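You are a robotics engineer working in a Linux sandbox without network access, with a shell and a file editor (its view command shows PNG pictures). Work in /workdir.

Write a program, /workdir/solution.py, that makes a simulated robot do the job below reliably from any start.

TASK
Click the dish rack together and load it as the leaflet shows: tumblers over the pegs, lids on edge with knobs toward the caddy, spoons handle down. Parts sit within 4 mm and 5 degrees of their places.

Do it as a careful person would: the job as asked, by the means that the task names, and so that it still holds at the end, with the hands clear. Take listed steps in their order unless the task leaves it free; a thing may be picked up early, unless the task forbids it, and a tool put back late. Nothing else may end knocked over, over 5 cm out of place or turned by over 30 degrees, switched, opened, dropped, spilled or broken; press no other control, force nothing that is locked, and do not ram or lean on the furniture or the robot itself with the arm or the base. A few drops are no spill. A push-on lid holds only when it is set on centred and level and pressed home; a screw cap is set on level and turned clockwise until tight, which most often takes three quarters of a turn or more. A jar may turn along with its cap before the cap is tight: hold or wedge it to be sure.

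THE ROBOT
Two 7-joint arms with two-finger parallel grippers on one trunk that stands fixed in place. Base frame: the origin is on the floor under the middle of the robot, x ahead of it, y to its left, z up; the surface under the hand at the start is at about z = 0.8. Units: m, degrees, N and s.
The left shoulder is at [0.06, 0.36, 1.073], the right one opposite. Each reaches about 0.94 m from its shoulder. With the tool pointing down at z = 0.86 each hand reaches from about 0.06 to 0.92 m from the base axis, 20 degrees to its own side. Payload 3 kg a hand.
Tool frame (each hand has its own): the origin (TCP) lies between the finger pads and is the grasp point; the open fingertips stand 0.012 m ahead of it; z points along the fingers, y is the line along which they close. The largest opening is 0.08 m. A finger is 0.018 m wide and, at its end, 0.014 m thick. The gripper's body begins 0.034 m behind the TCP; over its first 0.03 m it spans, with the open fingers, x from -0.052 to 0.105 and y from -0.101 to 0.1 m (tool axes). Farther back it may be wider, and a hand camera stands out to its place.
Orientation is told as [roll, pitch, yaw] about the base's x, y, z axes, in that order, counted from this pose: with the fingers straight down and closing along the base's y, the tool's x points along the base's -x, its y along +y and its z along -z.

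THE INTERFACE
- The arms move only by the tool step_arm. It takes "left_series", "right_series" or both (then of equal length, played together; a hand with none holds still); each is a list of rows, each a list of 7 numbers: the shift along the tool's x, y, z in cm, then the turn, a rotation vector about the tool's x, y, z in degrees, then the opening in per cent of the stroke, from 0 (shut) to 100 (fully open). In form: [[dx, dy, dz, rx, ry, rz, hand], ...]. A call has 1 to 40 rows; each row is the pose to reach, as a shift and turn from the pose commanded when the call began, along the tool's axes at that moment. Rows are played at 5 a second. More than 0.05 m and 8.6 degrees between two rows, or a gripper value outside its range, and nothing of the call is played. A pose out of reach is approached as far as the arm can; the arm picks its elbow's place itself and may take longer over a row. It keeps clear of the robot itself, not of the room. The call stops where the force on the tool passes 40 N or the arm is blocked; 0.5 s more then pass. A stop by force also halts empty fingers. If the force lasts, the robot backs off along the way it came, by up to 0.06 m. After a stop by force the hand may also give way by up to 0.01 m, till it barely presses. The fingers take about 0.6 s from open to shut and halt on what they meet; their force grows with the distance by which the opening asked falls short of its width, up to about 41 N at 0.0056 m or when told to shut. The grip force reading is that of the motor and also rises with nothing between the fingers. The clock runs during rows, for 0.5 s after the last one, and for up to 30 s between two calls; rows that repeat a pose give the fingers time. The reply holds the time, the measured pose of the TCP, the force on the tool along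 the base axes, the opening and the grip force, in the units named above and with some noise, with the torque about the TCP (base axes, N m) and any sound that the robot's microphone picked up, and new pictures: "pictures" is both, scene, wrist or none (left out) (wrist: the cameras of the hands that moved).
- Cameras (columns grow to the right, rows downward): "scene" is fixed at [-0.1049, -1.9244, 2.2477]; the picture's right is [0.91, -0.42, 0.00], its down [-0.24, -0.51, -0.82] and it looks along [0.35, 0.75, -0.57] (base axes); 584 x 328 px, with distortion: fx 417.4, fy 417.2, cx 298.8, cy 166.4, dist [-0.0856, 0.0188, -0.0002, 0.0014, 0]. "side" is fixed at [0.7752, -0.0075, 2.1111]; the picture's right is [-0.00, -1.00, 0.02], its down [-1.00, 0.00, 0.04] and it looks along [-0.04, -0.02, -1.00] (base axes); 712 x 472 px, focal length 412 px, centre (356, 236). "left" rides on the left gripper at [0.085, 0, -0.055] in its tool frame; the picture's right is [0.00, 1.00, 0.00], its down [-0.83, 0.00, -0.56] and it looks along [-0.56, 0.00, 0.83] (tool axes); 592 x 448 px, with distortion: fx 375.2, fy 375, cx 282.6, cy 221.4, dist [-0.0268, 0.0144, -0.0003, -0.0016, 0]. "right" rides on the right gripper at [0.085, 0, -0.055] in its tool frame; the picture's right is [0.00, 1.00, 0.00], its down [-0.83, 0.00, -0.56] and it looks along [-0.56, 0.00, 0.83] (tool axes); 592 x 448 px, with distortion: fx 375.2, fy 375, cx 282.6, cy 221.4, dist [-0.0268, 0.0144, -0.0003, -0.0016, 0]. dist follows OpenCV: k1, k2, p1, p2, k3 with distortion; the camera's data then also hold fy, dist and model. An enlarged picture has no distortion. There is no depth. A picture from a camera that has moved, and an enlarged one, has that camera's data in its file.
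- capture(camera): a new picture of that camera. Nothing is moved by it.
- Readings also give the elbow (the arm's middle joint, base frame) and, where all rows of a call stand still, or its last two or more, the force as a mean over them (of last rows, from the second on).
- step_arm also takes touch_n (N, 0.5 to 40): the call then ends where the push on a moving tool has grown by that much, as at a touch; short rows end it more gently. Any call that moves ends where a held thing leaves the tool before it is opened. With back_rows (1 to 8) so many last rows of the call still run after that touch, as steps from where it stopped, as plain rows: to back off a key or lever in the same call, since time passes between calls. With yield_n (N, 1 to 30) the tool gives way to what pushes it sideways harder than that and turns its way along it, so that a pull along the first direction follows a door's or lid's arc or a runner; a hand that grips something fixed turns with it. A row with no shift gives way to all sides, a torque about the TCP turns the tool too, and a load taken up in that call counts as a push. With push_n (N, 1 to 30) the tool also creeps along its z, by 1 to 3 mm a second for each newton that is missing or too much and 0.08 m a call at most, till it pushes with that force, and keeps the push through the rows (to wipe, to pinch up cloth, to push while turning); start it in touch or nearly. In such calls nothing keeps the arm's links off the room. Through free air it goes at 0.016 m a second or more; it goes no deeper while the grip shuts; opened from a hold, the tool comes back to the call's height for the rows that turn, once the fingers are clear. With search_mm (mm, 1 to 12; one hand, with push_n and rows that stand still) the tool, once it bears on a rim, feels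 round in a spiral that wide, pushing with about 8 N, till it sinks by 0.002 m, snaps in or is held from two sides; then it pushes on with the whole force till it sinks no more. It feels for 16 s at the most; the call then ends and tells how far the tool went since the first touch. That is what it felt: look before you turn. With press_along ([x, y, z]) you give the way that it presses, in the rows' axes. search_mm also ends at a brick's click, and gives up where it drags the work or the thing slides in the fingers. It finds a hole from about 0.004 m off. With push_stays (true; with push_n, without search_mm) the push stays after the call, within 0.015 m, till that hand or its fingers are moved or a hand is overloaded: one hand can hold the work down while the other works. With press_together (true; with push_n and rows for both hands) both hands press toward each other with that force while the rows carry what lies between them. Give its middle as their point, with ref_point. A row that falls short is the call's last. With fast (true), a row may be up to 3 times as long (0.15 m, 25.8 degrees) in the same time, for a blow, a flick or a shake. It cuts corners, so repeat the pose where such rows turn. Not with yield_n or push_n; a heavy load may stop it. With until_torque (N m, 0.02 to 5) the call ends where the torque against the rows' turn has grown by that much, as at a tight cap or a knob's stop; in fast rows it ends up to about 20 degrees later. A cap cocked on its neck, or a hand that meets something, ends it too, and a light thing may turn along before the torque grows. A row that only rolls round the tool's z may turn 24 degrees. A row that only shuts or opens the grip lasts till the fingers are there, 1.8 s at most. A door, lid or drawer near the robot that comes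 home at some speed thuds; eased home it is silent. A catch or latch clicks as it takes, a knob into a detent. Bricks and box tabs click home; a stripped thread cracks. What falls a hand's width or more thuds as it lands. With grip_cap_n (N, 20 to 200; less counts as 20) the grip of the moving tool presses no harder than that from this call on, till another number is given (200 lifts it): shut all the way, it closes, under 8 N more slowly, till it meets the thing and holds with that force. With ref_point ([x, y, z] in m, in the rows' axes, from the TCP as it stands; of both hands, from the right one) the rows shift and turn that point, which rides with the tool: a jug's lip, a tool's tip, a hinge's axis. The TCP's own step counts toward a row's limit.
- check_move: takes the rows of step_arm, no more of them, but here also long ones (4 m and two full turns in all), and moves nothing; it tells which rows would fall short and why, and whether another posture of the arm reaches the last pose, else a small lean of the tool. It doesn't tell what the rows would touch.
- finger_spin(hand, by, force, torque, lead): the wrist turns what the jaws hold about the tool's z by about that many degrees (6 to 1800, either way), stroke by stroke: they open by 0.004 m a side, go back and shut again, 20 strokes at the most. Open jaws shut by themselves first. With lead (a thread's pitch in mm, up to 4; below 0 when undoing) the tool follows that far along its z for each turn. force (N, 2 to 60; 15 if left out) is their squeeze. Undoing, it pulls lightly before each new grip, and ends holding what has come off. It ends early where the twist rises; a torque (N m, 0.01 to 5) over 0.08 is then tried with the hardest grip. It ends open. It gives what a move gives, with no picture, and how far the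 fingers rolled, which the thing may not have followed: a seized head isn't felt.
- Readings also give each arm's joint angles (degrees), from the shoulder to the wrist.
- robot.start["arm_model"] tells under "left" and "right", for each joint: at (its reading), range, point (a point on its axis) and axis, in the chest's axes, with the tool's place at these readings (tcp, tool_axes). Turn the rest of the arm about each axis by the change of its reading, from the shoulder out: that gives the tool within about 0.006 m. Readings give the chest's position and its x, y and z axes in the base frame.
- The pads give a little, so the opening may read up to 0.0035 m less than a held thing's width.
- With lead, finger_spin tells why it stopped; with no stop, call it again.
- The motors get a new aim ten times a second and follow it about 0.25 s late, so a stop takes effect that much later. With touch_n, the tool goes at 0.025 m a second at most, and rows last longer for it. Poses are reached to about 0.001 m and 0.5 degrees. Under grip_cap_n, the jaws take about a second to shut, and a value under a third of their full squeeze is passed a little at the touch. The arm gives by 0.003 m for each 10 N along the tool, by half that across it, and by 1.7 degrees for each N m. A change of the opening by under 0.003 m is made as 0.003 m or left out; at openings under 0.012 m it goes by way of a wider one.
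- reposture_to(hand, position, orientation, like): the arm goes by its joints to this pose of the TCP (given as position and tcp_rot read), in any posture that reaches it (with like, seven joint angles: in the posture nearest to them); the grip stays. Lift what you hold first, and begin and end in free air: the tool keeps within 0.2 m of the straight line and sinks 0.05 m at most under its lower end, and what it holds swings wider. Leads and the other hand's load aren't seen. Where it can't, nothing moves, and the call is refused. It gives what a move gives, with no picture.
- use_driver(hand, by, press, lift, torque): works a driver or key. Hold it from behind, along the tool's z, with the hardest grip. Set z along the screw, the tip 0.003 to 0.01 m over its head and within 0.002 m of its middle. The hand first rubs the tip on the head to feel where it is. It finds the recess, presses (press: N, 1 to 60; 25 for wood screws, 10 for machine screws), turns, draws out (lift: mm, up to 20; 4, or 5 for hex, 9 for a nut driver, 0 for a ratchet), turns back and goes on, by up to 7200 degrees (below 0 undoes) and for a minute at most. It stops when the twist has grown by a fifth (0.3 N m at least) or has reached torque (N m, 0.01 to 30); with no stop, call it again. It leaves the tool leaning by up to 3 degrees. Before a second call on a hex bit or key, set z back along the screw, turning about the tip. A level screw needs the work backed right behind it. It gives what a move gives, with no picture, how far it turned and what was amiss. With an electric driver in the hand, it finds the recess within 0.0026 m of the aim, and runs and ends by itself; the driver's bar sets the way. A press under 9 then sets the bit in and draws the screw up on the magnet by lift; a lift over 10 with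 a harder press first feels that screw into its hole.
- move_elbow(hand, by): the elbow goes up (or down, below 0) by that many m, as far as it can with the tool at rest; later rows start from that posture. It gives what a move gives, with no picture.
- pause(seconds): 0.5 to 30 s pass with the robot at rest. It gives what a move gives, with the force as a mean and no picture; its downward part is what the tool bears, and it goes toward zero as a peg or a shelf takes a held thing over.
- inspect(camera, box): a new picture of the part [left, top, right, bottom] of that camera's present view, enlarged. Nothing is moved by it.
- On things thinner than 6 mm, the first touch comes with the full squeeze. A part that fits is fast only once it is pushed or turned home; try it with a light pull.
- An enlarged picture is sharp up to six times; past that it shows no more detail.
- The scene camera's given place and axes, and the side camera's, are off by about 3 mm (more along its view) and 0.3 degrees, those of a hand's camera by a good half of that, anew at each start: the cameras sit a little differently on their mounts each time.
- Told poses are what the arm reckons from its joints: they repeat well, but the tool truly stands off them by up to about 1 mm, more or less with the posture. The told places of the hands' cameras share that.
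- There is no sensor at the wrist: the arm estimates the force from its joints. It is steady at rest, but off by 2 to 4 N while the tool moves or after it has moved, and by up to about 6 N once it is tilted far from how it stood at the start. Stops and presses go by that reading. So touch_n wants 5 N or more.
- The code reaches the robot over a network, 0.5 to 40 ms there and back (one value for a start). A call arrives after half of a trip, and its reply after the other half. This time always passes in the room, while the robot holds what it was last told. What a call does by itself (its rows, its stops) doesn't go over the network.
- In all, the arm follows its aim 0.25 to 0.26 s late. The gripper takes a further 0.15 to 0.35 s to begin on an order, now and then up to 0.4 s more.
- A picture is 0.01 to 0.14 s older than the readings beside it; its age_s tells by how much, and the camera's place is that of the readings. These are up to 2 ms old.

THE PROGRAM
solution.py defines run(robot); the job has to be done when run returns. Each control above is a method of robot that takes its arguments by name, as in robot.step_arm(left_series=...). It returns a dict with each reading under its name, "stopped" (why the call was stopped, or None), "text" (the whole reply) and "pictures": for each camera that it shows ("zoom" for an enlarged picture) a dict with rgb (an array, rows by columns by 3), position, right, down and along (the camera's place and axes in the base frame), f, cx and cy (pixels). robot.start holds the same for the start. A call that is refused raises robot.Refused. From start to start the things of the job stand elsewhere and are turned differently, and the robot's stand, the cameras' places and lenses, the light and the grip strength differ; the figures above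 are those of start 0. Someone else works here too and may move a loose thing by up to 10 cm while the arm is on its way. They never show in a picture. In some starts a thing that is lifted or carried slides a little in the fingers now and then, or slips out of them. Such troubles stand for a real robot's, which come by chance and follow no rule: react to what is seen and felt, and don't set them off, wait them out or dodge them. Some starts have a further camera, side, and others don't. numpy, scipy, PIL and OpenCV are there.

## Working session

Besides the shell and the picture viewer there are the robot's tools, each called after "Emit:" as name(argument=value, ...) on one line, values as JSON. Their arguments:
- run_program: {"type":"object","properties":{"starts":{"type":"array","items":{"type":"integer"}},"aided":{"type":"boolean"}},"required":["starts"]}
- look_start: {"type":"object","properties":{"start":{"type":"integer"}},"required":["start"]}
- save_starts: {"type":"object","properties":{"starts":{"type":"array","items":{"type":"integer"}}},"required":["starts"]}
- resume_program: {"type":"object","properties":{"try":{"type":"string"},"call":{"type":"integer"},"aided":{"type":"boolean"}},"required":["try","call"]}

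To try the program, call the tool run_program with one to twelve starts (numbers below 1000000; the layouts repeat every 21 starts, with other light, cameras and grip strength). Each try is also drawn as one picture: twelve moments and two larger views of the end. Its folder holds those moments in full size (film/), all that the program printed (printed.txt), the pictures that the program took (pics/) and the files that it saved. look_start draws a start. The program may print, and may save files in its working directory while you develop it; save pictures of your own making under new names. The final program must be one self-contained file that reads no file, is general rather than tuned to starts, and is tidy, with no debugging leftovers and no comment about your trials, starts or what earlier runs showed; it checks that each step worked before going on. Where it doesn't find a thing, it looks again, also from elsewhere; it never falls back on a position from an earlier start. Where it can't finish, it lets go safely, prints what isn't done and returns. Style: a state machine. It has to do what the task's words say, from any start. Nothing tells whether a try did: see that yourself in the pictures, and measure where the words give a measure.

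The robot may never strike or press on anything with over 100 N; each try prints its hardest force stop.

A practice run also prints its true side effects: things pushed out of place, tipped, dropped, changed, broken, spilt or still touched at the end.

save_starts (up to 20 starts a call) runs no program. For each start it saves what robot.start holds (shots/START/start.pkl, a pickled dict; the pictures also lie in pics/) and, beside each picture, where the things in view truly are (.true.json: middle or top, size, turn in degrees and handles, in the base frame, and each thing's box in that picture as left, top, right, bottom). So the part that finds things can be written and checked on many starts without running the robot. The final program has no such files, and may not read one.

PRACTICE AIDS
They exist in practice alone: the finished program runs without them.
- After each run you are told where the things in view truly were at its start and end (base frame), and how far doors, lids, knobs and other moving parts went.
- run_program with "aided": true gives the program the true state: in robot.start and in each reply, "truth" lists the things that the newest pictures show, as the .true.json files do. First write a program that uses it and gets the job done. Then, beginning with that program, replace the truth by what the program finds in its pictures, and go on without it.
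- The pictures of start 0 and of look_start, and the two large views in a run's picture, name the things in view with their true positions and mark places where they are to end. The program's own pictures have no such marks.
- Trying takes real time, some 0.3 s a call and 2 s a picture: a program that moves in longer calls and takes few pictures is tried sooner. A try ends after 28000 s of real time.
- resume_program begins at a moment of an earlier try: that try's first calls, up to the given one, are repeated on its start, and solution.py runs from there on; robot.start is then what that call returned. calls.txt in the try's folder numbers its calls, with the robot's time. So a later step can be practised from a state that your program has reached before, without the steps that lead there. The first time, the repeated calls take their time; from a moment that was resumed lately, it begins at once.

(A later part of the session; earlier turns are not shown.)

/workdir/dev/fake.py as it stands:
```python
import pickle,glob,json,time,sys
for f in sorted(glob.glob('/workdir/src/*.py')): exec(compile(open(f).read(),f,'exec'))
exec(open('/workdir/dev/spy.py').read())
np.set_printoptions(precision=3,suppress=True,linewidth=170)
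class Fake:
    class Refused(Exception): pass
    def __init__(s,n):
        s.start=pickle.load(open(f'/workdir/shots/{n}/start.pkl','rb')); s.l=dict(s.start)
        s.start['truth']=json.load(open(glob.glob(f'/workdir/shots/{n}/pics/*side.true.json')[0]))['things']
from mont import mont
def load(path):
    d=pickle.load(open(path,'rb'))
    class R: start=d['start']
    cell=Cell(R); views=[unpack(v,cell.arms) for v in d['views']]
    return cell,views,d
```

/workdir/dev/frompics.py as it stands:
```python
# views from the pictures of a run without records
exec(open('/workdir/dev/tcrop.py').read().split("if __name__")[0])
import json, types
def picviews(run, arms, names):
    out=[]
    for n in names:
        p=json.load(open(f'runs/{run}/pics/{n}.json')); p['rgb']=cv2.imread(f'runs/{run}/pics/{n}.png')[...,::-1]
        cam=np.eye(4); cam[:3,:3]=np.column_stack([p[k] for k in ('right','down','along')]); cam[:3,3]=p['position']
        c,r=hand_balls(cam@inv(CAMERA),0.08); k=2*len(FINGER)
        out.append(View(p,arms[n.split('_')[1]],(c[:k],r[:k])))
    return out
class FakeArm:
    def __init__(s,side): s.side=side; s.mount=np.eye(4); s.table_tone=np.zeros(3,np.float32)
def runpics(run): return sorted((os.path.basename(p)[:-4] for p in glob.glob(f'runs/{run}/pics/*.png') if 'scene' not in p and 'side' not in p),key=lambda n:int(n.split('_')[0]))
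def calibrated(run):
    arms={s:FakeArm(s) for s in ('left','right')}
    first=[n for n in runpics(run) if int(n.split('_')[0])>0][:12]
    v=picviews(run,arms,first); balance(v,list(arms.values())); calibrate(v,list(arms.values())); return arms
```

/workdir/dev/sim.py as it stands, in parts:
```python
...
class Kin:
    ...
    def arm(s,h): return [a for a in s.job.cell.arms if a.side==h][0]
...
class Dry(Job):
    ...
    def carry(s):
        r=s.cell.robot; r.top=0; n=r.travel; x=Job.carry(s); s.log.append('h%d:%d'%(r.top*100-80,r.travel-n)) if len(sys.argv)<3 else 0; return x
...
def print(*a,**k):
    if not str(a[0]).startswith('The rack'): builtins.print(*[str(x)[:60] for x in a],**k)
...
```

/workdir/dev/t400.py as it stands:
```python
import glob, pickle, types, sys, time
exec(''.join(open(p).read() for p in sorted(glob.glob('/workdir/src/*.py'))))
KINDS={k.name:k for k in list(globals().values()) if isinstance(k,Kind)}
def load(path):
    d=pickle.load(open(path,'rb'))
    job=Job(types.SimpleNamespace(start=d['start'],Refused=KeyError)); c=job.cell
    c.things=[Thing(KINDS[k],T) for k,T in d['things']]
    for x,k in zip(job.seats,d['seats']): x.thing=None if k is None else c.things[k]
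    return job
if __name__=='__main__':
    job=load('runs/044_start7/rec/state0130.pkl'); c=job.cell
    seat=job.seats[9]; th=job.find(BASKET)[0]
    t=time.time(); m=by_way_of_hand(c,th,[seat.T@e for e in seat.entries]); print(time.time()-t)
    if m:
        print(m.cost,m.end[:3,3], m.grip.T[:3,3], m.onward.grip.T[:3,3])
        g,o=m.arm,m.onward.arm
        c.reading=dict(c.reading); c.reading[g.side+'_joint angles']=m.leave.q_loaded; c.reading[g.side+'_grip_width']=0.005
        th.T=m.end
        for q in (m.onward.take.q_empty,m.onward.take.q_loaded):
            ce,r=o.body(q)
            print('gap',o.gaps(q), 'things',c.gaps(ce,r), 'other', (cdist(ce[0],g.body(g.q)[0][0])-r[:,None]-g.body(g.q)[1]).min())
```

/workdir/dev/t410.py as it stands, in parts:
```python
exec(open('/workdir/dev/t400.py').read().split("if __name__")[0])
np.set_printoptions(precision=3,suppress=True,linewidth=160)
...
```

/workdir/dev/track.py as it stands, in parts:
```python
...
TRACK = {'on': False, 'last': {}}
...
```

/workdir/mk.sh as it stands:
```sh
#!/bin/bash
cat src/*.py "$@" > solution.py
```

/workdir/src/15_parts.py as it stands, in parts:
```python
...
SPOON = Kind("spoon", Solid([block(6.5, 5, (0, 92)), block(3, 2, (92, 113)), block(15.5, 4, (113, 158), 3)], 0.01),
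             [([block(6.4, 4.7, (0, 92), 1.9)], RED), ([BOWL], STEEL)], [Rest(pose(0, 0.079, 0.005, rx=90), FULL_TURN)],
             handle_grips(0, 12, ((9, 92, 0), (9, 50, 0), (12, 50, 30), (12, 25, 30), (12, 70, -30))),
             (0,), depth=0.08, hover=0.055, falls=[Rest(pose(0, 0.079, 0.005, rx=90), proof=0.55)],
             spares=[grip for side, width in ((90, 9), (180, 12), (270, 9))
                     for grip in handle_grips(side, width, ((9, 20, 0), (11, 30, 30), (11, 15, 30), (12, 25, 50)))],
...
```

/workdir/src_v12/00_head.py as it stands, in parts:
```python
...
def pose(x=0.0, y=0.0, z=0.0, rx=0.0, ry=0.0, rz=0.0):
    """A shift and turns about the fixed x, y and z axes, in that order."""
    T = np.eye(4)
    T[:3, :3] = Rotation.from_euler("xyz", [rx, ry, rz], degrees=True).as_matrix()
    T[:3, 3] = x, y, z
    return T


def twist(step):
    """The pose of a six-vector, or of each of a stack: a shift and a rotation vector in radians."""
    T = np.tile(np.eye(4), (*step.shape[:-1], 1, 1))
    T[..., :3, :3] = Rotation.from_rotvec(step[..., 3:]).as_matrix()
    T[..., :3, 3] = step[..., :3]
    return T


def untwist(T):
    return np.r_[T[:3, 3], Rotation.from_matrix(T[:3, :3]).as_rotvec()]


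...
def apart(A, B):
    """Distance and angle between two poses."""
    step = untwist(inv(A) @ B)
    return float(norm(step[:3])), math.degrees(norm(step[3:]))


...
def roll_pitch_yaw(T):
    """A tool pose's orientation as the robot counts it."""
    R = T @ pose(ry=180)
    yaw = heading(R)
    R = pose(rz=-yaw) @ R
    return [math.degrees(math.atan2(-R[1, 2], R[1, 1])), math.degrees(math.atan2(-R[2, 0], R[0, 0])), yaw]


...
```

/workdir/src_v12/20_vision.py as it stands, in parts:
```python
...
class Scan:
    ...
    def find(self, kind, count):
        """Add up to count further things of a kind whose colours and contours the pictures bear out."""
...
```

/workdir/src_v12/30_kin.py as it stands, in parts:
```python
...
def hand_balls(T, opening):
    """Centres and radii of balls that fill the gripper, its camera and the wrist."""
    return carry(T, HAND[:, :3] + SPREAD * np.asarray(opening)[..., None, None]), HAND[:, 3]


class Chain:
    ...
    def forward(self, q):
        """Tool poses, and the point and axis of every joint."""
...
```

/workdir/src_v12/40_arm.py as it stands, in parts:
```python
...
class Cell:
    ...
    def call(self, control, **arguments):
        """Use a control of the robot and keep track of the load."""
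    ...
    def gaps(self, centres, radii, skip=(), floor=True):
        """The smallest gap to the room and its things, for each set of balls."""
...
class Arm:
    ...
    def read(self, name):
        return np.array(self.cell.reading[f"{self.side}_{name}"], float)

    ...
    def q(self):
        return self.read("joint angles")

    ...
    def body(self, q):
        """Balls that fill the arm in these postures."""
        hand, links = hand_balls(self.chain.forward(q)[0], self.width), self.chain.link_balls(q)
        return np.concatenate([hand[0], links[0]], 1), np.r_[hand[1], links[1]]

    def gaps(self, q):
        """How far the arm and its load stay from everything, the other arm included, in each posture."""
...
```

Emit:
resume_program(try="053_start320", call=294, aided=true)

```text
start 320: the program ran to its end; ended at 445 s after 32 calls; force stops 0; side effects: drain spoon is still touched; picture: runs/055_start320/film.png
truly, at the start (base frame, m): rack base middle [0.813, -0.056, 0.829], turned -79.0 degrees; small tumbler middle [0.463, -0.438, 0.844], turned -87.0 degrees; small tumbler middle [0.468, -0.543, 0.844], turned -87.0 degrees; small tumbler middle [0.474, -0.648, 0.844], turned -87.0 degrees; small tumbler middle [0.557, -0.433, 0.844], turned -87.0 degrees; small tumbler middle [0.563, -0.538, 0.844], turned -87.0 degrees; small tumbler middle [0.568, -0.643, 0.844], turned -87.0 degrees; rack basket middle [0.944, 0.343, 0.837], turned -57.0 degrees; large washed lid middle [0.848, -0.325, 0.822], turned 7.0 degrees; large washed lid middle [0.867, -0.662, 0.823], turned -171.0 degrees; small washed lid middle [0.683, -0.447, 0.823], turned -87.0 degrees; small washed lid middle [0.675, -0.626, 0.823],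 turned -175.0 degrees; spoon caddy middle [0.494, 0.451, 0.842], turned 52.0 degrees; red-handled spoon middle [0.495, 0.025, 0.805], turned 98.0 degrees; red-handled spoon middle [0.52, -0.048, 0.805], turned 94.0 degrees; red-handled spoon middle [0.507, -0.115, 0.805], turned 88.0 degrees
truly, at the end (base frame, m): rack base middle [0.761, -0.05, 0.829], turned 0.0 degrees; small tumbler middle [0.463, -0.438, 0.844], turned -87.0 degrees; small tumbler middle [0.468, -0.543, 0.844], turned -87.0 degrees; small tumbler middle [0.474, -0.648, 0.844], turned -87.0 degrees; small tumbler middle [0.557, -0.433, 0.844], turned -87.0 degrees; small tumbler middle [0.563, -0.538, 0.844], turned -87.0 degrees; small tumbler middle [0.568, -0.643, 0.844], turned -87.0 degrees; rack basket middle [0.761, -0.049, 0.979], turned 180.0 degrees; large washed lid middle [0.761, 0.075, 1.04], turned 170.0 degrees; large washed lid middle [0.761, 0.004, 1.039], turned -178.0 degrees; small washed lid middle [0.761, -0.064, 1.023], turned 179.0 degrees; small washed lid middle [0.761, -0.135, 1.023], turned 179.0 degrees; spoon caddy middle [0.76, -0.204, 1.003], turned 0.0 degrees; red-handled spoon middle [0.495, 0.025, 0.805], turned 98.0 degrees; red-handled spoon middle [0.52, -0.048, 0.805], turned 94.0 degrees; red-handled spoon middle [0.507, -0.115, 0.805], turned 88.0 degrees
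[  1.7 -13.9  11.7 135.3   3.2  58.6   8.5] [ 0.5091 -0.2488  1.0605]
1 [ 1.5  0.1 -1.5  0.1 -0.1  0.1 -0.2] [0.2, 1.1, -0.3] 0.04 [([0.761, -0.049, 0.979], 180.0)]
2 [ 2.7 -0.  -2.7  0.1 -0.2 -0.1  0.4] [0.8, 0.2, 1.9] 0.04 [([0.761, -0.049, 0.979], 180.0)]
3 [ 3.4  0.  -3.5 -0.  -0.   0.1 -0.2] [1.1, 0.3, 1.3] 0.04 [([0.761, -0.049, 0.979], 180.0)]
4 [ 3.8  0.  -3.9 -0.1  0.2  0.1 -0. ] [0.2, -0.8, 1.9] 0.04 [([0.761, -0.049, 0.979], 180.0)]
5 [ 3.6 -0.  -3.8  0.   0.5  0.2 -0.5] [-0.2, -0.6, 1.4] 0.0277 [([0.761, -0.049, 0.979], 180.0)]
6 [ 3.1 -0.1 -3.4 -0.   0.6  0.2 -0.6] [-0.3, -1.6, 1.9] 0.0345 [([0.761, -0.049, 0.979], 180.0)]
7 [ 2.3 -0.3 -2.7  0.2  0.7  0.2 -0.6] [0.3, -0.6, 1.2] 0.0335 [([0.761, -0.049, 0.979], 180.0)]
8 [ 1.2 -0.1 -1.5 -0.   0.6  0.3 -0.3] [0.3, 0.6, 1.5] 0.0307 [([0.761, -0.049, 0.979], 180.0)]
9 [ 0.1  0.1 -0.2 -0.1  0.   0.1 -0. ] [1.7, -0.8, 2.0] 0.0331 [([0.761, -0.049, 0.979], 180.0)]
10 [-1.1  0.1  1.5  0.1 -0.7 -0.5  0.3] [-0.3, -0.8, 1.8] 0.0366 [([0.761, -0.049, 0.979], 180.0)]
11 [-2.3  0.6  3.3 -0.3 -1.8 -0.5  0.6] [0.9, 0.2, 2.1] 0.0352 [([0.761, -0.049, 0.979], 180.0)]
12 [-1.3 -0.1  2.1  0.4 -1.1 -0.7 -0.1] [0.8, -0.1, 2.5] 0.0289 [([0.761, -0.049, 0.979], 180.0)]
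13 [-2.5  0.3  4.2  0.4 -2.4 -1.4  0.2] [1.1, 0.3, 2.5] 0.0222 [([0.761, -0.049, 0.979], 180.0)]
14 [-1.   0.1  1.9  0.3 -1.2 -0.6 -0.1] [-1.1, -1.4, 2.2] 0.0238 [([0.761, -0.049, 0.979], 180.0)]
15 [-2.   0.2  4.2  0.3 -3.  -1.2  0.5] [1.0, -0.3, 2.1] 0.0278 [([0.761, -0.049, 0.979], 180.0)]
16 [-0.7 -0.1  1.8  0.4 -1.5 -0.7 -0.2] [0.7, -0.4, 1.5] 0.034 [([0.761, -0.049, 0.979], 180.0)]
calls 315 sim 445.1 real 23
```

```bash
cd /workdir && cat > dev/e50.py <<'EOF'

RESUME = '/workdir/runs/053_start320/rec/state0283.pkl'
def EXP(job):
    c = job.cell; arm = c.arms[1]; TRACK['on'] = True
    goal = np.array([-10.151, 55.278, 12.386, 46.318, 78.572, 91.047, -100.611]); q0 = arm.q; arm.opening = 0
    print(q0, arm.T[:3, 3])
    def go(q, tag):
        T = arm.chain.forward(q)[0][0]; t = c.reading['time_s']; a = arm.q
        l = c.call('reposture_to', hand='right', position=T[:3, 3].tolist(), orientation=roll_pitch_yaw(T), like=q.tolist())
        l2 = c.robot.capture(camera='scene')
        print(tag, np.round(arm.q - q, 1), 'dq', np.round(arm.q - a), 'dt %.1f' % (l['time_s'] - t), round(float(c.gaps(*arm.body(np.linspace(a, arm.q, 40))).min()), 4), [(t['centre'], t['yaw']) for t in l2['truth'] if 'basket' in t['name']])
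        return l
    print(go(goal, 'whole')['text'][:900])
    go(q0, 'back')
    go((q0 + goal) / 2, 'half'); go(goal, 'half'); go(q0, 'back'); go(goal, 'whole')
EOF
./mk.sh dev/wrap.py dev/drop.py dev/track.py dev/e50.py
```

```text
(no output)
```

Emit:
resume_program(try="053_start320", call=294, aided=true)

```text
start 320: the program ran to its end; ended at 455 s after 12 calls; force stops 0; side effects: drain spoon is still touched; picture: runs/056_start320/film.png
truly, at the start (base frame, m): rack base middle [0.813, -0.056, 0.829], turned -79.0 degrees; small tumbler middle [0.463, -0.438, 0.844], turned -87.0 degrees; small tumbler middle [0.468, -0.543, 0.844], turned -87.0 degrees; small tumbler middle [0.474, -0.648, 0.844], turned -87.0 degrees; small tumbler middle [0.557, -0.433, 0.844], turned -87.0 degrees; small tumbler middle [0.563, -0.538, 0.844], turned -87.0 degrees; small tumbler middle [0.568, -0.643, 0.844], turned -87.0 degrees; rack basket middle [0.944, 0.343, 0.837], turned -57.0 degrees; large washed lid middle [0.848, -0.325, 0.822], turned 7.0 degrees; large washed lid middle [0.867, -0.662, 0.823], turned -171.0 degrees; small washed lid middle [0.683, -0.447, 0.823], turned -87.0 degrees; small washed lid middle [0.675, -0.626, 0.823], turned -175.0 degrees; spoon caddy middle [0.494, 0.451, 0.842], turned 52.0 degrees; red-handled spoon middle [0.495, 0.025, 0.805], turned 98.0 degrees; red-handled spoon middle [0.52, -0.048, 0.805], turned 94.0 degrees; red-handled spoon middle [0.507, -0.115, 0.805], turned 88.0 degrees
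truly, at the end (base frame, m): rack base middle [0.76, -0.051, 0.829], turned -1.0 degrees; small tumbler middle [0.463, -0.438, 0.844], turned -87.0 degrees; small tumbler middle [0.468, -0.543, 0.844], turned -87.0 degrees; small tumbler middle [0.474, -0.648, 0.844], turned -87.0 degrees; small tumbler middle [0.557, -0.433, 0.844], turned -87.0 degrees; small tumbler middle [0.563, -0.538, 0.844], turned -87.0 degrees; small tumbler middle [0.568, -0.643, 0.844], turned -87.0 degrees; rack basket middle [0.759, -0.051, 0.979], turned 179.0 degrees; large washed lid middle [0.761, 0.069, 1.036], turned 112.0 degrees; large washed lid middle [0.759, -0.001, 1.036], turned -171.0 degrees; small washed lid middle [0.759, -0.068, 1.02], turned 168.0 degrees; small washed lid middle [0.757, -0.138, 1.02], turned 173.0 degrees; spoon caddy middle [0.754, -0.208, 1.003], turned -1.0 degrees; red-handled spoon middle [0.495, 0.025, 0.805], turned 98.0 degrees; red-handled spoon middle [0.52, -0.048, 0.805], turned 94.0 degrees; red-handled spoon middle [0.507, -0.115, 0.805], turned 88.0 degrees
[  1.7 -13.9  11.7 135.3   3.2  58.6   8.5] [ 0.5091 -0.2488  1.0605]
whole [-1.6  0.5  3.7 -0.3 -3.1 -0.9  0.4] dq [ -14.   70.    4.  -89.   72.   31. -109.] dt 4.8 0.02 [([0.762, -0.05, 0.979], -180.0)]
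time_s: 435.8
left_position: [0.372, 0.4993, 1.2487]
left_tcp_rot: [0.1, -10.1, 23.8]
left_force: [0.3, -0.4, 1.0]
left_torque: [0.2, -0.11, 0.01]
left_grip_width: 0.0801
left_grasp_force: 0.0
left_joint angles: [-24.1, -45.0, 0.1, 135.1, 0.0, 79.9, -0.3]
left_elbow: [-0.091, 0.292, 1.3551]
right_position: [0.842, -0.2125, 1.1742]
right_tcp_rot: [17.5, -89.0, 72.8]
right_force: [0.8, -0.1, 1.2]
right_torque: [-0.62, -0.14, -0.68]
right_grip_width: 0.0114
right_grasp_force: 39.2
right_joint angles: [-11.8, 55.8, 16.1, 46.0, 75.5, 90.1, -100.2]
right_elbow: [0.364, -0.4001, 1.185]
chest position: [-0.0001, 0.0001, 1.0728]
chest axes: [[1.0, 0.0, 0.0], [0.0, 1.0, 0.0], [0.0, 0.0, 1.0]]
back [-2.4 -0.1  2.3 -0.1  0.5  0.2 -0.3] dq [ 11. -70.  -2.  89. -72. -31. 108.] dt 4.9 0.0214 [([0.76, -0.05, 0.979], 180.0)]
half [ 2.3 -0.3 -2.8  0.2  1.2  0.2 -0.5] dq [ -1.  34.  -5. -44.  38.  16. -55.] dt 2.4 0.0297 [([0.76, -0.05, 0.979], 180.0)]
half [-1.4  0.   3.1  0.5 -2.2 -0.9  0. ] dq [-10.  35.   6. -44.  34.  15. -54.] dt 2.2 0.0185 [([0.76, -0.05, 0.979], 180.0)]
back [-0.3 -0.1  0.1  0.1  0.2  0.  -0.4] dq [ 13. -69.  -4.  89. -73. -31. 109.] dt 5.0 0.02 [([0.759, -0.051, 0.979], 179.0)]
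whole [-1.2  0.   2.9  0.5 -2.3 -1.  -0.3] dq [ -13.   69.    4.  -89.   73.   31. -109.] dt 5.1 0.0194 [([0.759, -0.051, 0.979], 179.0)]
calls 295 sim 455.4 real 32
```

```bash
cd /workdir && grep -n "reposture" -A22 dev/sim.py | head -80; cat > dev/t411.py <<'EOF'
exec(open('/workdir/dev/t400.py').read().split("if __name__")[0])
np.set_printoptions(precision=3,suppress=True,linewidth=160)
job=load('runs/053_start320/rec/state0283.pkl'); c=job.cell
c.reading=dict(c.reading); arm=c.arms[1]; c.reading['right_grip_width']=0.0114
a=np.array([1.7,-13.9,11.7,135.3,3.2,58.6,8.5]); b=np.array([-11.8, 55.8, 16.1, 46.0, 75.5, 90.1, -100.2])
sp=job.find(SPOON); A,B=arm.chain.forward([a,b])[0]
held=inv(SPOON.grips[0].T)@pose(z=0.004)
def show(Ts,tag):
    print(tag)
    for T in Ts:
        ce,r=hand_balls(T[None],0.0114); sk=carry(T@held,SPOON.solid.skin)
        print('  ',T[:3,3],c.gaps(ce,r).round(3),c.gaps(sk[None],0.0).round(3))
show(arm.chain.forward(np.linspace(a,b,15))[0],'joint')
Ts=A@twist(np.linspace(0,1,15)[:,None]*untwist(inv(A)@B)); show(Ts,'line')
EOF
python dev/t411.py
```

```text
10:    def reposture_to(s,hand,position,orientation,like): s.travel+=1; a=s.arm(hand); s.top=max(getattr(s,'top',0),a.chain.forward(np.linspace(a.q,like,10))[0][:,2,3].max()); return s.put(hand,np.array(like))
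11-    def step_arm(s,**kw):
12-        h='left' if 'left_series' in kw else 'right'; a=s.arm(h); T0=a.T; q=a.q[None]
13-        for r in kw[h+'_series']:
14-            q,c=a.chain.solve((T0@twist(np.r_[np.array(r[:3])/100,np.radians(r[3:6])]))[None],q,8)
15-            if not np.isfinite(c[0]): print('   IK short',h)
16-        s.put(h,q[0]); s.l[h+'_grip_width']=r[6]/1250 if r[6] else s.job.move.grip.width; return s.l
17-def fit(views,guesses,*a,**k): return [Match(np.eye(4),1.0,1.0) for g in guesses]
18-Arm.look=lambda s:None
19-class Dry(Job):
20-    def survey(s):
21-        if s.surveys: return s.finish
22-        s.surveys=1
23-        for a in s.cell.arms: s.cell.reading=s.cell.robot.put(a.side,a.home)
24-        return s.choose
25-    def carry(s):
26-        r=s.cell.robot; r.top=0; n=r.travel; x=Job.carry(s); s.log.append('h%d:%d'%(r.top*100-80,r.travel-n)) if len(sys.argv)<3 else 0; return x
27-    def approach(s):
28-        m=s.move; s.log.append(f"{s.seat.name[:3]}{'P' if s.parks else ''}:{m.arm.side[0]}{[g is m.grip for g in [*m.thing.kind.grips,*m.thing.kind.spares]].index(True)}/{m.cost:.0f}"+(f'@{m.end[0,3]:.2f},{m.end[1,3]:.2f},{heading(m.end):.0f}' if s.parks or not s.seat.carrier else ''))
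29-        return Job.approach(s)
30-    def finish(s):
31-        if s.seat:
32-            k=s.seat.kind; th=[t for t in s.cell.things if t.kind is k and t not in s.rack][0]
joint
   [ 0.509 -0.249  1.06 ] [0.04] [0.04]
   [ 0.536 -0.233  1.068] [0.04] [0.04]
   [ 0.562 -0.218  1.075] [0.04] [0.026]
   [ 0.589 -0.203  1.082] [0.04] [0.021]
   [ 0.616 -0.19   1.089] [0.029] [0.03]
   [ 0.643 -0.178  1.096] [0.032] [0.032]
   [ 0.67  -0.169  1.104] [0.031] [0.028]
   [ 0.696 -0.161  1.112] [0.031] [0.024]
   [ 0.722 -0.157  1.12 ] [0.032] [0.019]
   [ 0.747 -0.157  1.129] [0.033] [0.018]
   [ 0.77  -0.16   1.138] [0.032] [0.019]
   [ 0.792 -0.167  1.148] [0.025] [0.021]
   [ 0.812 -0.178  1.157] [0.02] [0.025]
   [ 0.829 -0.193  1.166] [0.027] [0.031]
   [ 0.842 -0.213  1.175] [0.036] [0.04]
line
   [ 0.509 -0.249  1.06 ] [0.04] [0.04]
   [ 0.533 -0.246  1.069] [0.04] [0.04]
   [ 0.557 -0.244  1.077] [0.04] [0.031]
   [ 0.581 -0.241  1.085] [0.04] [0.036]
   [ 0.604 -0.239  1.093] [0.038] [0.04]
   [ 0.628 -0.236  1.101] [0.038] [0.036]
   [ 0.652 -0.233  1.109] [0.04] [0.03]
   [ 0.676 -0.231  1.117] [0.04] [0.025]
   [ 0.7   -0.228  1.126] [0.04] [0.019]
   [ 0.723 -0.226  1.134] [0.04] [0.018]
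   [ 0.747 -0.223  1.142] [0.04] [0.014]
   [ 0.771 -0.221  1.15 ] [0.04] [0.016]
   [ 0.795 -0.218  1.158] [0.04] [0.023]
   [ 0.818 -0.216  1.166] [0.04] [0.031]
   [ 0.842 -0.213  1.175] [0.036] [0.04]
```

```bash
cd /workdir && ls runs/056_start320 runs/056_start320/film; cat runs/056_start320/calls.txt | tail -14
```

```text
runs/056_start320:
calls.txt
film
film.png
log.txt
pics
printed.txt
rec
solution.py

runs/056_start320/film:
00_430s.png
01_436s.png
02_436s.png
03_441s.png
04_443s.png
05_443s.png
06_445s.png
07_445s.png
08_450s.png
09_455s.png
10_455s.png
11_455s.png
293 427.3 s step_arm
294 431.0 s reposture_to
295 435.8 s reposture_to
296 435.8 s capture
297 440.7 s reposture_to
298 440.7 s capture
299 443.1 s reposture_to
300 443.1 s capture
301 445.3 s reposture_to
302 445.3 s capture
303 450.3 s reposture_to
304 450.3 s capture
305 455.4 s reposture_to
306 455.4 s capture
```

View /workdir/runs/056_start320/film.png

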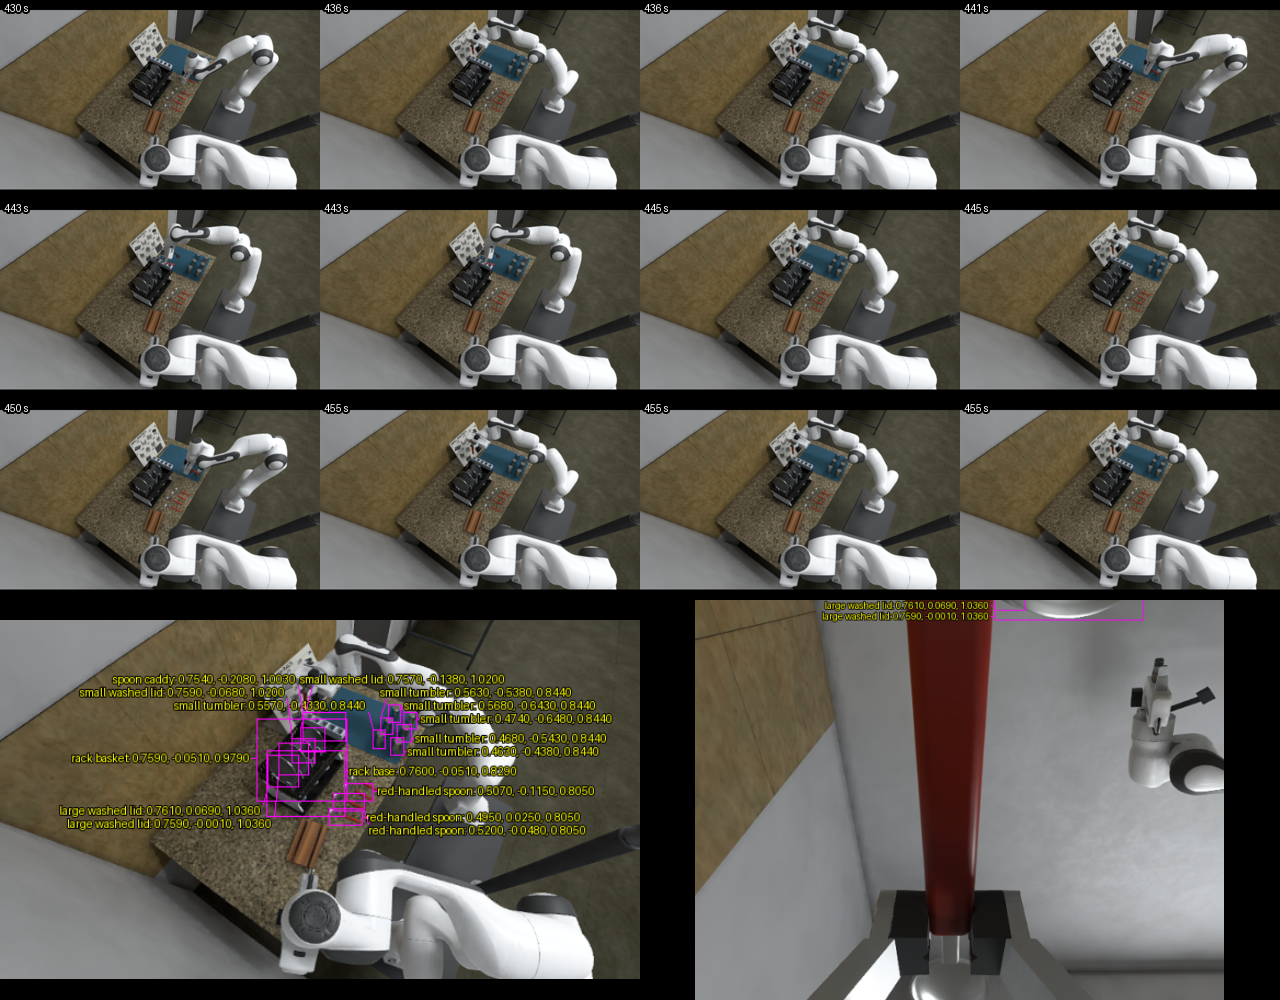

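```bash
cd /workdir && cat > dev/e50.py <<'EOF'

RESUME = '/workdir/runs/053_start320/rec/state0283.pkl'
def EXP(job):
    c = job.cell; arm = c.arms[1]; TRACK['on'] = True
    goal = np.array([-10.151, 55.278, 12.386, 46.318, 78.572, 91.047, -100.611]); q0 = arm.q; arm.opening = 0
    def go(q, tag):
        T = arm.chain.forward(q)[0][0]; t = c.robot.pause(seconds=0.5)['time_s']; a = arm.q; A = arm.T
        try: l = c.call('reposture_to', hand='right', position=T[:3, 3].tolist(), orientation=roll_pitch_yaw(T), like=q.tolist())
        except c.robot.Refused as e: print(tag, 'refused', str(e)[:200]); return
        p = arm.chain.forward(np.linspace(a, arm.q, 40))[0][:, :3, 3]
        print(tag, 'dq', np.round(arm.q - a), 'dt %.1f' % (l['time_s'] - t), 'path %.2f' % norm(np.diff(p, axis=0), axis=1).sum(), 'turn %.0f' % apart(A, arm.T)[1], [x for x in l['text'].split('\n') if not x.startswith(('left', 'right', 'chest', 'time', 'truth'))])
    off = np.array([35, -12, 0, 0, 0, 0, 0.])
    if arm.chain.forward(q0 + off)[0][0][1, 3] > arm.T[1, 3]: off[0] *= -1
    a, b = q0 + off, goal + off
    go(a, 'away')
    for j, d in ((6, -30), (6, -110), (4, 72), (5, 31), (3, -45), (3, -89), (1, -30), (0, off[0] / 2)):
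        go(a + d * np.eye(7)[j], f'j{j + 1}'); go(a, '  back')
    go(b, 'whole'); go(a, 'back'); go((a + b) / 2, 'half'); go(b, 'half'); go(a + (b - a) / 4, '3/4'); go(a, '1/4')
EOF
./mk.sh dev/wrap.py dev/drop.py dev/track.py dev/e50.py
```

```text
(no output)
```

Emit:
resume_program(try="053_start320", call=294)

```text
start 320: the program ran to its end; ended at 494 s after 46 calls; force stops 0; side effects: drain spoon is still touched; picture: runs/057_start320/film.png
truly, at the start (base frame, m): rack base middle [0.813, -0.056, 0.829], turned -79.0 degrees; small tumbler middle [0.463, -0.438, 0.844], turned -87.0 degrees; small tumbler middle [0.468, -0.543, 0.844], turned -87.0 degrees; small tumbler middle [0.474, -0.648, 0.844], turned -87.0 degrees; small tumbler middle [0.557, -0.433, 0.844], turned -87.0 degrees; small tumbler middle [0.563, -0.538, 0.844], turned -87.0 degrees; small tumbler middle [0.568, -0.643, 0.844], turned -87.0 degrees; rack basket middle [0.944, 0.343, 0.837], turned -57.0 degrees; large washed lid middle [0.848, -0.325, 0.822], turned 7.0 degrees; large washed lid middle [0.867, -0.662, 0.823], turned -171.0 degrees; small washed lid middle [0.683, -0.447, 0.823], turned -87.0 degrees; small washed lid middle [0.675, -0.626, 0.823], turned -175.0 degrees; spoon caddy middle [0.494, 0.451, 0.842], turned 52.0 degrees; red-handled spoon middle [0.495, 0.025, 0.805], turned 98.0 degrees; red-handled spoon middle [0.52, -0.048, 0.805], turned 94.0 degrees; red-handled spoon middle [0.507, -0.115, 0.805], turned 88.0 degrees
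truly, at the end (base frame, m): rack base middle [0.761, -0.05, 0.829], turned 0.0 degrees; small tumbler middle [0.463, -0.438, 0.844], turned -87.0 degrees; small tumbler middle [0.468, -0.543, 0.844], turned -87.0 degrees; small tumbler middle [0.474, -0.648, 0.844], turned -87.0 degrees; small tumbler middle [0.557, -0.433, 0.844], turned -87.0 degrees; small tumbler middle [0.563, -0.538, 0.844], turned -87.0 degrees; small tumbler middle [0.568, -0.643, 0.844], turned -87.0 degrees; rack basket middle [0.761, -0.049, 0.979], turned 180.0 degrees; large washed lid middle [0.761, 0.075, 1.04], turned 170.0 degrees; large washed lid middle [0.761, 0.004, 1.039], turned -178.0 degrees; small washed lid middle [0.761, -0.064, 1.023], turned 179.0 degrees; small washed lid middle [0.761, -0.135, 1.023], turned 179.0 degrees; spoon caddy middle [0.76, -0.204, 1.003], turned 0.0 degrees; red-handled spoon middle [0.495, 0.025, 0.805], turned 98.0 degrees; red-handled spoon middle [0.52, -0.048, 0.805], turned 94.0 degrees; red-handled spoon middle [0.507, -0.115, 0.805], turned 88.0 degrees
away dq [-35. -12.   0.   0.   0.  -0.  -0.] dt 1.8 path 0.30 turn 37 []
j7 dq [  2.   0.  -1.   0.  -1.  -0. -29.] dt 1.3 path 0.00 turn 30 []
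  back dq [-3.  0.  2. -0.  1.  0. 29.] dt 1.4 path 0.00 turn 29 []
j7 dq [   3.    0.   -3.    0.   -1.   -0. -109.] dt 3.2 path 0.00 turn 110 []
  back dq [ -3.  -0.   2.  -0.   1.   0. 109.] dt 3.3 path 0.00 turn 110 []
j5 dq [ 3.  0. -3.  0. 71. -1.  1.] dt 2.4 path 0.16 turn 72 []
  back dq [ -3.  -0.   2.  -0. -71.   1.  -1.] dt 2.4 path 0.16 turn 72 []
j6 dq [ 1. -0. -1.  0. -0. 31.  1.] dt 1.4 path 0.12 turn 31 []
  back dq [  0.   0.  -0.  -0.  -0. -31.   0.] dt 1.6 path 0.12 turn 31 []
j4 dq [  1.   0.  -0. -45.  -1.   0.   0.] dt 2.0 path 0.45 turn 45 []
  back dq [-2. -0.  1. 45.  1.  0. -0.] dt 2.1 path 0.45 turn 45 []
j4 dq [  3.  -0.  -0. -88.  -2.  -0.   1.] dt 3.2 path 0.88 turn 89 []
  back dq [-2.  0. -0. 88.  2.  0. -1.] dt 3.2 path 0.88 turn 89 []
j2 refused it found no way there; nothing moved
  back dq [0. 0. 0. 0. 0. 0. 0.] dt 0.7 path 0.00 turn 0 []
j1 dq [-18.   0.   0.  -0.   0.   0.   0.] dt 1.9 path 0.14 turn 18 []
  back dq [17. -0.  0.  0.  0. -0. -0.] dt 2.0 path 0.14 turn 17 []
whole refused it found no way there; nothing moved
back dq [ 0.  0.  0.  0. -0.  0.  0.] dt 0.7 path 0.00 turn 0 []
half dq [ -4.  34.  -2. -44.  38.  16. -55.] dt 2.3 path 0.21 turn 56 []
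half refused it found no way there; nothing moved
3/4 dq [  2. -17.   1.  22. -20.  -8.  28.] dt 1.5 path 0.10 turn 30 []
1/4 dq [  0. -18.   2.  22. -18.  -8.  27.] dt 1.3 path 0.11 turn 27 []
calls 326 sim 494.0 real 70
```

```bash
cd /workdir && python - <<'EOF'
s=open('dev/e50.py').read()
s=s[:s.index("    off = np.array([35")]+'''    for off in ((0, -12), (0, -6), (0, -3), (0, -1.5), (-8, 0), (-4, 0)):
        off = np.r_[off, np.zeros(5)]; a, b = q0 + off, goal + off
        print(off[:2], 'gap %.3f' % c.gaps(*arm.body(np.linspace(a, b, 40))).min())
        go(a, '  away'); go(b, '  whole'); go(a, '  back')
'''
open('dev/e50.py','w').write(s)
EOF
./mk.sh dev/wrap.py dev/drop.py dev/track.py dev/e50.py
```

```text
(no output)
```

Emit:
resume_program(try="053_start320", call=294)

```text
start 320: the program ran to its end; ended at 495 s after 36 calls; force stops 0; side effects: drain spoon is still touched; picture: runs/058_start320/film.png
truly, at the start (base frame, m): rack base middle [0.813, -0.056, 0.829], turned -79.0 degrees; small tumbler middle [0.463, -0.438, 0.844], turned -87.0 degrees; small tumbler middle [0.468, -0.543, 0.844], turned -87.0 degrees; small tumbler middle [0.474, -0.648, 0.844], turned -87.0 degrees; small tumbler middle [0.557, -0.433, 0.844], turned -87.0 degrees; small tumbler middle [0.563, -0.538, 0.844], turned -87.0 degrees; small tumbler middle [0.568, -0.643, 0.844], turned -87.0 degrees; rack basket middle [0.944, 0.343, 0.837], turned -57.0 degrees; large washed lid middle [0.848, -0.325, 0.822], turned 7.0 degrees; large washed lid middle [0.867, -0.662, 0.823], turned -171.0 degrees; small washed lid middle [0.683, -0.447, 0.823], turned -87.0 degrees; small washed lid middle [0.675, -0.626, 0.823], turned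 -175.0 degrees; spoon caddy middle [0.494, 0.451, 0.842], turned 52.0 degrees; red-handled spoon middle [0.495, 0.025, 0.805], turned 98.0 degrees; red-handled spoon middle [0.52, -0.048, 0.805], turned 94.0 degrees; red-handled spoon middle [0.507, -0.115, 0.805], turned 88.0 degrees
truly, at the end (base frame, m): rack base middle [0.761, -0.05, 0.829], turned 0.0 degrees; small tumbler middle [0.463, -0.438, 0.844], turned -87.0 degrees; small tumbler middle [0.468, -0.543, 0.844], turned -87.0 degrees; small tumbler middle [0.474, -0.648, 0.844], turned -87.0 degrees; small tumbler middle [0.557, -0.433, 0.844], turned -87.0 degrees; small tumbler middle [0.563, -0.538, 0.844], turned -87.0 degrees; small tumbler middle [0.568, -0.643, 0.844], turned -87.0 degrees; rack basket middle [0.761, -0.049, 0.979], turned 180.0 degrees; large washed lid middle [0.761, 0.075, 1.04], turned 170.0 degrees; large washed lid middle [0.761, 0.004, 1.039], turned -178.0 degrees; small washed lid middle [0.761, -0.064, 1.023], turned 179.0 degrees; small washed lid middle [0.761, -0.135, 1.023], turned 179.0 degrees; spoon caddy middle [0.76, -0.204, 1.003], turned 0.0 degrees; red-handled spoon middle [0.495, 0.025, 0.805], turned 98.0 degrees; red-handled spoon middle [0.52, -0.048, 0.805], turned 94.0 degrees; red-handled spoon middle [0.507, -0.115, 0.805], turned 88.0 degrees
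[  0. -12.] gap 0.040
  away dq [  1. -12.  -0.   0.  -0.   0.   0.] dt 1.0 path 0.10 turn 12 []
  whole refused it found no way there; nothing moved
  back dq [-0.  0.  0.  0.  0.  0.  0.] dt 0.7 path 0.00 turn 0 []
[ 0. -6.] gap 0.040
  away dq [ 0.  6.  0.  0.  0. -0. -0.] dt 0.9 path 0.05 turn 6 []
  whole refused it found no way there; nothing moved
  back dq [ 0.  0.  0. -0.  0.  0.  0.] dt 0.7 path 0.00 turn 0 []
[ 0. -3.] gap 0.040
  away dq [-0.  3.  0.  0. -0. -0.  0.] dt 0.8 path 0.02 turn 3 []
  whole dq [ -14.   70.    6.  -89.   72.   31. -109.] dt 4.8 path 0.39 turn 118 []
  back dq [ 14. -70.  -6.  89. -72. -31. 109.] dt 5.0 path 0.39 turn 118 []
[ 0.  -1.5] gap 0.034
  away dq [ 0.  1.  0.  0.  0.  0. -0.] dt 0.8 path 0.01 turn 2 []
  whole dq [ -14.   70.    7.  -89.   70.   31. -108.] dt 4.8 path 0.40 turn 118 []
  back dq [ 14. -70.  -6.  89. -70. -31. 109.] dt 4.8 path 0.39 turn 118 []
[-8.  0.] gap 0.034
  away dq [-4.  2. -4.  0. -0. -0.  0.] dt 1.6 path 0.06 turn 8 []
  whole dq [ -17.   69.    8.  -89.   73.   32. -110.] dt 4.9 path 0.40 turn 118 []
  back dq [ 12. -70.  -3.  89. -72. -31. 109.] dt 4.9 path 0.39 turn 118 []
[-4.  0.] gap 0.026
  away dq [ 5.  0. -1.  0. -0. -0.  0.] dt 0.8 path 0.03 turn 4 []
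  whole dq [ -13.   70.    4.  -89.   72.   32. -109.] dt 4.9 path 0.39 turn 118 []
  back dq [ 12. -70.  -3.  89. -72. -31. 108.] dt 4.8 path 0.39 turn 118 []
calls 317 sim 495.4 real 75
```

```bash
cd /workdir && python - <<'EOF'
s=open('dev/e50.py').read()
s=s[:s.index("    for off in ((0, -12)")]+'''    off = np.r_[0, -3, np.zeros(5)]; a, b = q0 + off, goal + off
    go(a, 'away')
    for share in (0.6, 0.7, 0.8, 0.9):
        go(a + share * (b - a), share); go(a, '  back')
    for js in ((1, 3), (1, 3, 6), (1, 3, 4), (1, 3, 4, 5)):
        go(a + np.isin(range(7), js) * (b - a), js); go(a, '  back')
    go((a + b) / 2, 'half'); go(b, 'half')
    for up in (-3, -6, -9): go(b + up * np.eye(7)[1], 'up')
    go(a + 3 * off, 'back')
'''
open('dev/e50.py','w').write(s)
EOF
./mk.sh dev/wrap.py dev/drop.py dev/track.py dev/e50.py
```

```text
(no output)
```

Emit:
resume_program(try="053_start320", call=294)

```text
start 320: the program ran to its end; ended at 521 s after 46 calls; force stops 0; side effects: drain spoon is still touched; picture: runs/059_start320/film.png
truly, at the start (base frame, m): rack base middle [0.813, -0.056, 0.829], turned -79.0 degrees; small tumbler middle [0.463, -0.438, 0.844], turned -87.0 degrees; small tumbler middle [0.468, -0.543, 0.844], turned -87.0 degrees; small tumbler middle [0.474, -0.648, 0.844], turned -87.0 degrees; small tumbler middle [0.557, -0.433, 0.844], turned -87.0 degrees; small tumbler middle [0.563, -0.538, 0.844], turned -87.0 degrees; small tumbler middle [0.568, -0.643, 0.844], turned -87.0 degrees; rack basket middle [0.944, 0.343, 0.837], turned -57.0 degrees; large washed lid middle [0.848, -0.325, 0.822], turned 7.0 degrees; large washed lid middle [0.867, -0.662, 0.823], turned -171.0 degrees; small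 washed lid middle [0.683, -0.447, 0.823], turned -87.0 degrees; small washed lid middle [0.675, -0.626, 0.823], turned -175.0 degrees; spoon caddy middle [0.494, 0.451, 0.842], turned 52.0 degrees; red-handled spoon middle [0.495, 0.025, 0.805], turned 98.0 degrees; red-handled spoon middle [0.52, -0.048, 0.805], turned 94.0 degrees; red-handled spoon middle [0.507, -0.115, 0.805], turned 88.0 degrees
truly, at the end (base frame, m): rack base middle [0.761, -0.05, 0.829], turned 0.0 degrees; small tumbler middle [0.463, -0.438, 0.844], turned -87.0 degrees; small tumbler middle [0.468, -0.543, 0.844], turned -87.0 degrees; small tumbler middle [0.474, -0.648, 0.844], turned -87.0 degrees; small tumbler middle [0.557, -0.433, 0.844], turned -87.0 degrees; small tumbler middle [0.563, -0.538, 0.844], turned -87.0 degrees; small tumbler middle [0.568, -0.643, 0.844], turned -87.0 degrees; rack basket middle [0.761, -0.049, 0.979], turned 180.0 degrees; large washed lid middle [0.761, 0.075, 1.04], turned 170.0 degrees; large washed lid middle [0.761, 0.004, 1.039], turned -178.0 degrees; small washed lid middle [0.761, -0.064, 1.023], turned 179.0 degrees; small washed lid middle [0.761, -0.135, 1.023], turned 179.0 degrees; spoon caddy middle [0.763, -0.205, 1.003], turned 0.0 degrees; red-handled spoon middle [0.495, 0.025, 0.805], turned 98.0 degrees; red-handled spoon middle [0.52, -0.048, 0.805], turned 94.0 degrees; red-handled spoon middle [0.507, -0.115, 0.805], turned 88.0 degrees
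away dq [ 0. -3. -0. -0.  0.  0. -0.] dt 0.8 path 0.02 turn 3 []
0.6 dq [ -6.  41.  -1. -53.  46.  20. -66.] dt 2.7 path 0.25 turn 69 []
  back dq [  6. -42.   1.  54. -46. -20.  66.] dt 2.8 path 0.25 turn 69 []
0.7 dq [ -9.  48.   1. -62.  52.  22. -76.] dt 3.2 path 0.29 turn 81 []
  back dq [  8. -48.  -1.  62. -52. -22.  76.] dt 3.2 path 0.29 turn 81 []
0.8 dq [-10.  56.   2. -71.  59.  25. -87.] dt 3.7 path 0.32 turn 93 []
  back dq [ 10. -56.  -2.  71. -58. -25.  87.] dt 3.7 path 0.32 turn 93 []
0.9 dq [-10.  62.   1. -80.  66.  29. -98.] dt 4.4 path 0.35 turn 105 []
  back dq [ 11. -62.  -1.  80. -67. -29.  98.] dt 4.3 path 0.35 turn 105 []
(1, 3) dq [  1.  70.  -2. -90.   1.   1.  -0.] dt 3.3 path 0.42 turn 24 []
  back dq [  0. -70.   1.  90.  -1.  -1.   0.] dt 3.2 path 0.42 turn 25 []
(1, 3, 6) dq [  -2.   69.    4.  -89.   -3.   -0. -108.] dt 3.5 path 0.42 turn 105 []
  back dq [  4. -69.  -5.  89.   2.   0. 108.] dt 3.5 path 0.42 turn 105 []
(1, 3, 4) dq [ -2.  69.   3. -89.  75.  -0.  -0.] dt 3.2 path 0.45 turn 91 []
  back dq [  3. -69.  -4.  89. -76.   0.   1.] dt 3.3 path 0.45 turn 91 []
(1, 3, 4, 5) dq [ -4.  70.   5. -89.  75.  32.  -0.] dt 3.2 path 0.38 turn 89 []
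  back dq [  2. -69.  -4.  89. -74. -32.   0.] dt 3.2 path 0.38 turn 89 []
half dq [ -5.  34.  -2. -44.  39.  16. -56.] dt 2.4 path 0.21 turn 57 []
half dq [-10.  35.   6. -44.  35.  15. -54.] dt 2.2 path 0.18 turn 71 []
up dq [-0. -3.  0. -0. -0. -0.  0.] dt 1.0 path 0.04 turn 3 []
up dq [-0. -3.  0. -0. -0.  0.  0.] dt 0.9 path 0.04 turn 3 []
up dq [-0. -3.  0. -0. -0.  0.  0.] dt 1.0 path 0.04 turn 3 []
back dq [ 13. -70.  -4.  89. -72. -31. 108.] dt 4.6 path 0.39 turn 116 []
calls 329 sim 521.4 real 102
```

```bash
cd /workdir && cat runs/047_start339/printed.txt | cut -c1-200; ls runs/047_start339/pics | tr '\n' ' ' | cut -c1-3000; cat dev/pics3.py; cat dev/scene.py
```

```text
approach: the tumbler is no longer where it was
carry: the caddy has left the hand
grasp: the jaws missed the caddy
grasp: the jaws missed the caddy
grasp: the jaws missed the caddy
grasp: the jaws missed the caddy
grasp: the jaws missed the caddy
grasp: the jaws missed the caddy
Not done: caddy, spoon 1, spoon 2, spoon 3, spoon 4, spoon 5
000_left.json 000_left.png 000_right.json 000_right.png 000_scene.json 000_scene.png 000_side.json 000_side.png 006_left.json 006_left.png 009_left.json 009_left.png 011_left.json 011_left.png 014_left.json 014_left.png 016_left.json 016_left.png 018_left.json 018_left.png 023_right.json 023_right.png 026_right.json 026_right.png 028_right.json 028_right.png 030_right.json 030_right.png 033_right.json 033_right.png 035_right.json 035_right.png 040_right.json 040_right.png 043_right.json 043_right.png 050_right.json 050_right.png 057_right.json 057_right.png 061_left.json 061_left.png 063_left.json 063_left.png 073_left.json 073_left.png 074_right.json 074_right.png 076_left.json 076_left.png 077_right.json 077_right.png 093_left.json 093_left.png 094_right.json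 094_right.png 098_right.json 098_right.png 100_right.json 100_right.png 110_right.json 110_right.png 111_left.json 111_left.png 113_right.json 113_right.png 114_left.json 114_left.png 129_right.json 129_right.png 130_left.json 130_left.png 134_right.json 134_right.png 136_right.json 136_right.png 145_right.json 145_right.png 146_left.json 146_left.png 149_right.json 149_right.png 150_left.json 150_left.png 156_right.json 156_right.png 157_left.json 157_left.png 162_right.json 162_right.png 164_right.json 164_right.png 175_right.json 175_right.png 176_left.json 176_left.png 179_right.json 179_right.png 180_left.json 180_left.png 186_right.json 186_right.png 187_left.json 187_left.png 192_right.json 192_right.png 194_right.json 194_right.png 203_right.json 203_right.png 204_left.json 204_left.png 206_right.json 206_right.png 207_left.json 207_left.png 214_right.json 214_right.png 215_left.json 215_left.png 219_right.json 219_right.png 221_right.json 221_right.png 229_left.json 229_left.png 231_left.json 231_left.png 233_left.json 233_left.png 235_left.json 235_left.png 237_left.json 237_left.png 239_left.json 239_left.png 244_right.json 244_right.png 246_right.json 246_right.png 248_right.json 248_right.png 250_right.json 250_right.png 252_right.json 252_right.png 255_right.json 255_right.png 257_right.json 257_right.png 259_right.json 259_right.png 264_right.json 264_right.png 266_right.json 266_right.png 276_right.json 276_right.png 277_left.json 277_left.png 279_right.json 279_right.png 280_left.json 280_left.png 286_right.json 286_right.png 287_left.json 287_left.png 293_right.json 293_right.png 295_right.json 295_right.png 305_right.json 305_right.png 306_left.json 306_left.png 308_right.json 308_right.png 309_left.json 309_left.png 315_right.json 315_right.png 316_left.json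 316_left.png 320_right.json 320_right.png 323_right.json 323_right.png 333_right.json 333_right.png 334_left.json 334_left.png 336_right.json 336_right.png 337_left.json 337_left.png 344_right.json 344_right.png 345_left.json 345_left.png 348_left.json 348_left.png 350_left.json 350_left.png 359_left.json 359_left.png 360_right.json 360_right.png 362_left.json 362_left.png 363_right.json 363_right.png 369_left.json 
import sys, cv2, numpy as np
run=sys.argv[1]; ims=[]
for n in sys.argv[2:]:
    im=cv2.imread(f'/workdir/runs/{run}/pics/{n}.png'); cv2.putText(im,n,(5,20),0,0.6,(0,255,255),2); ims.append(im)
while len(ims)%3: ims.append(np.zeros_like(ims[0]))
cv2.imwrite('/workdir/v/c.png',np.vstack([np.hstack(ims[k:k+3]) for k in range(0,len(ims),3)]))
# rebuild a job from the pictures of a run without records: job=scene(run, base xy yaw, filled seats, last n pictures)
exec(open('/workdir/dev/frompics.py').read())
import resource
def peak(): return resource.getrusage(resource.RUSAGE_SELF).ru_maxrss//1024
def first_things(run,arms):
    path=f'/tmp/first_{run}.pkl'
    if not os.path.exists(path):
        sc=Scan(picviews(run,arms,[n for n in runpics(run) if int(n.split('_')[0])>0][:12])); sc.find_furnishings()
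        for kind in SEARCH_ORDER: sc.find(kind,sum(s.kind is kind for s in leaflet()))
        p=[t.T for t in sc.known if t.kind is PANEL]
        sc.known.append(Thing(HOLDER, pose(*sum(p)[:2, 3] / 2, TABLE, rz=heading(p[0]))))
        pickle.dump([(t.kind.name,t.T) for t in sc.known],open(path,'wb'))
    return [Thing(KINDS[k],T) for k,T in pickle.load(open(path,'rb'))]
def scene(run,base,filled,names,spot):
    arms=calibrated(run); first=first_things(run,arms)
    start=pickle.load(open('shots/%d/start.pkl'%(int(run.split('start')[1])%21),'rb'))
    job=Job(types.SimpleNamespace(start=start,Refused=KeyError)); seats=job.seats
    seats[0].thing=Thing(BASE,pose(base[0],base[1],TABLE,rz=base[2]))
    for s in seats[1:filled]: s.thing=Thing(s.kind,s.T)
    job.cell.things=job.rack+[t for t in first if t.kind in (MAT,STAND,HOLDER)]
    views=picviews(run,arms,names); job.tour=lambda: views; job.surveys=1; job.in_doubt=True; job.last_seen=np.array(spot)
    print('before',peak(),'MB'); t=time.time(); job.survey(); print('survey %.0fs'%(time.time()-t),peak(),'MB')
    print(*[f'{x.kind.name}{R1(x.middle)}{heading(x.T):.0f}{" z"+R1(x.T[:3,2],1) if x.fallen else ""};' for x in job.cell.things if x not in job.rack],*['MISSING '+k.name for k in SEARCH_ORDER if job.missing(k)])
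    return job,views
```

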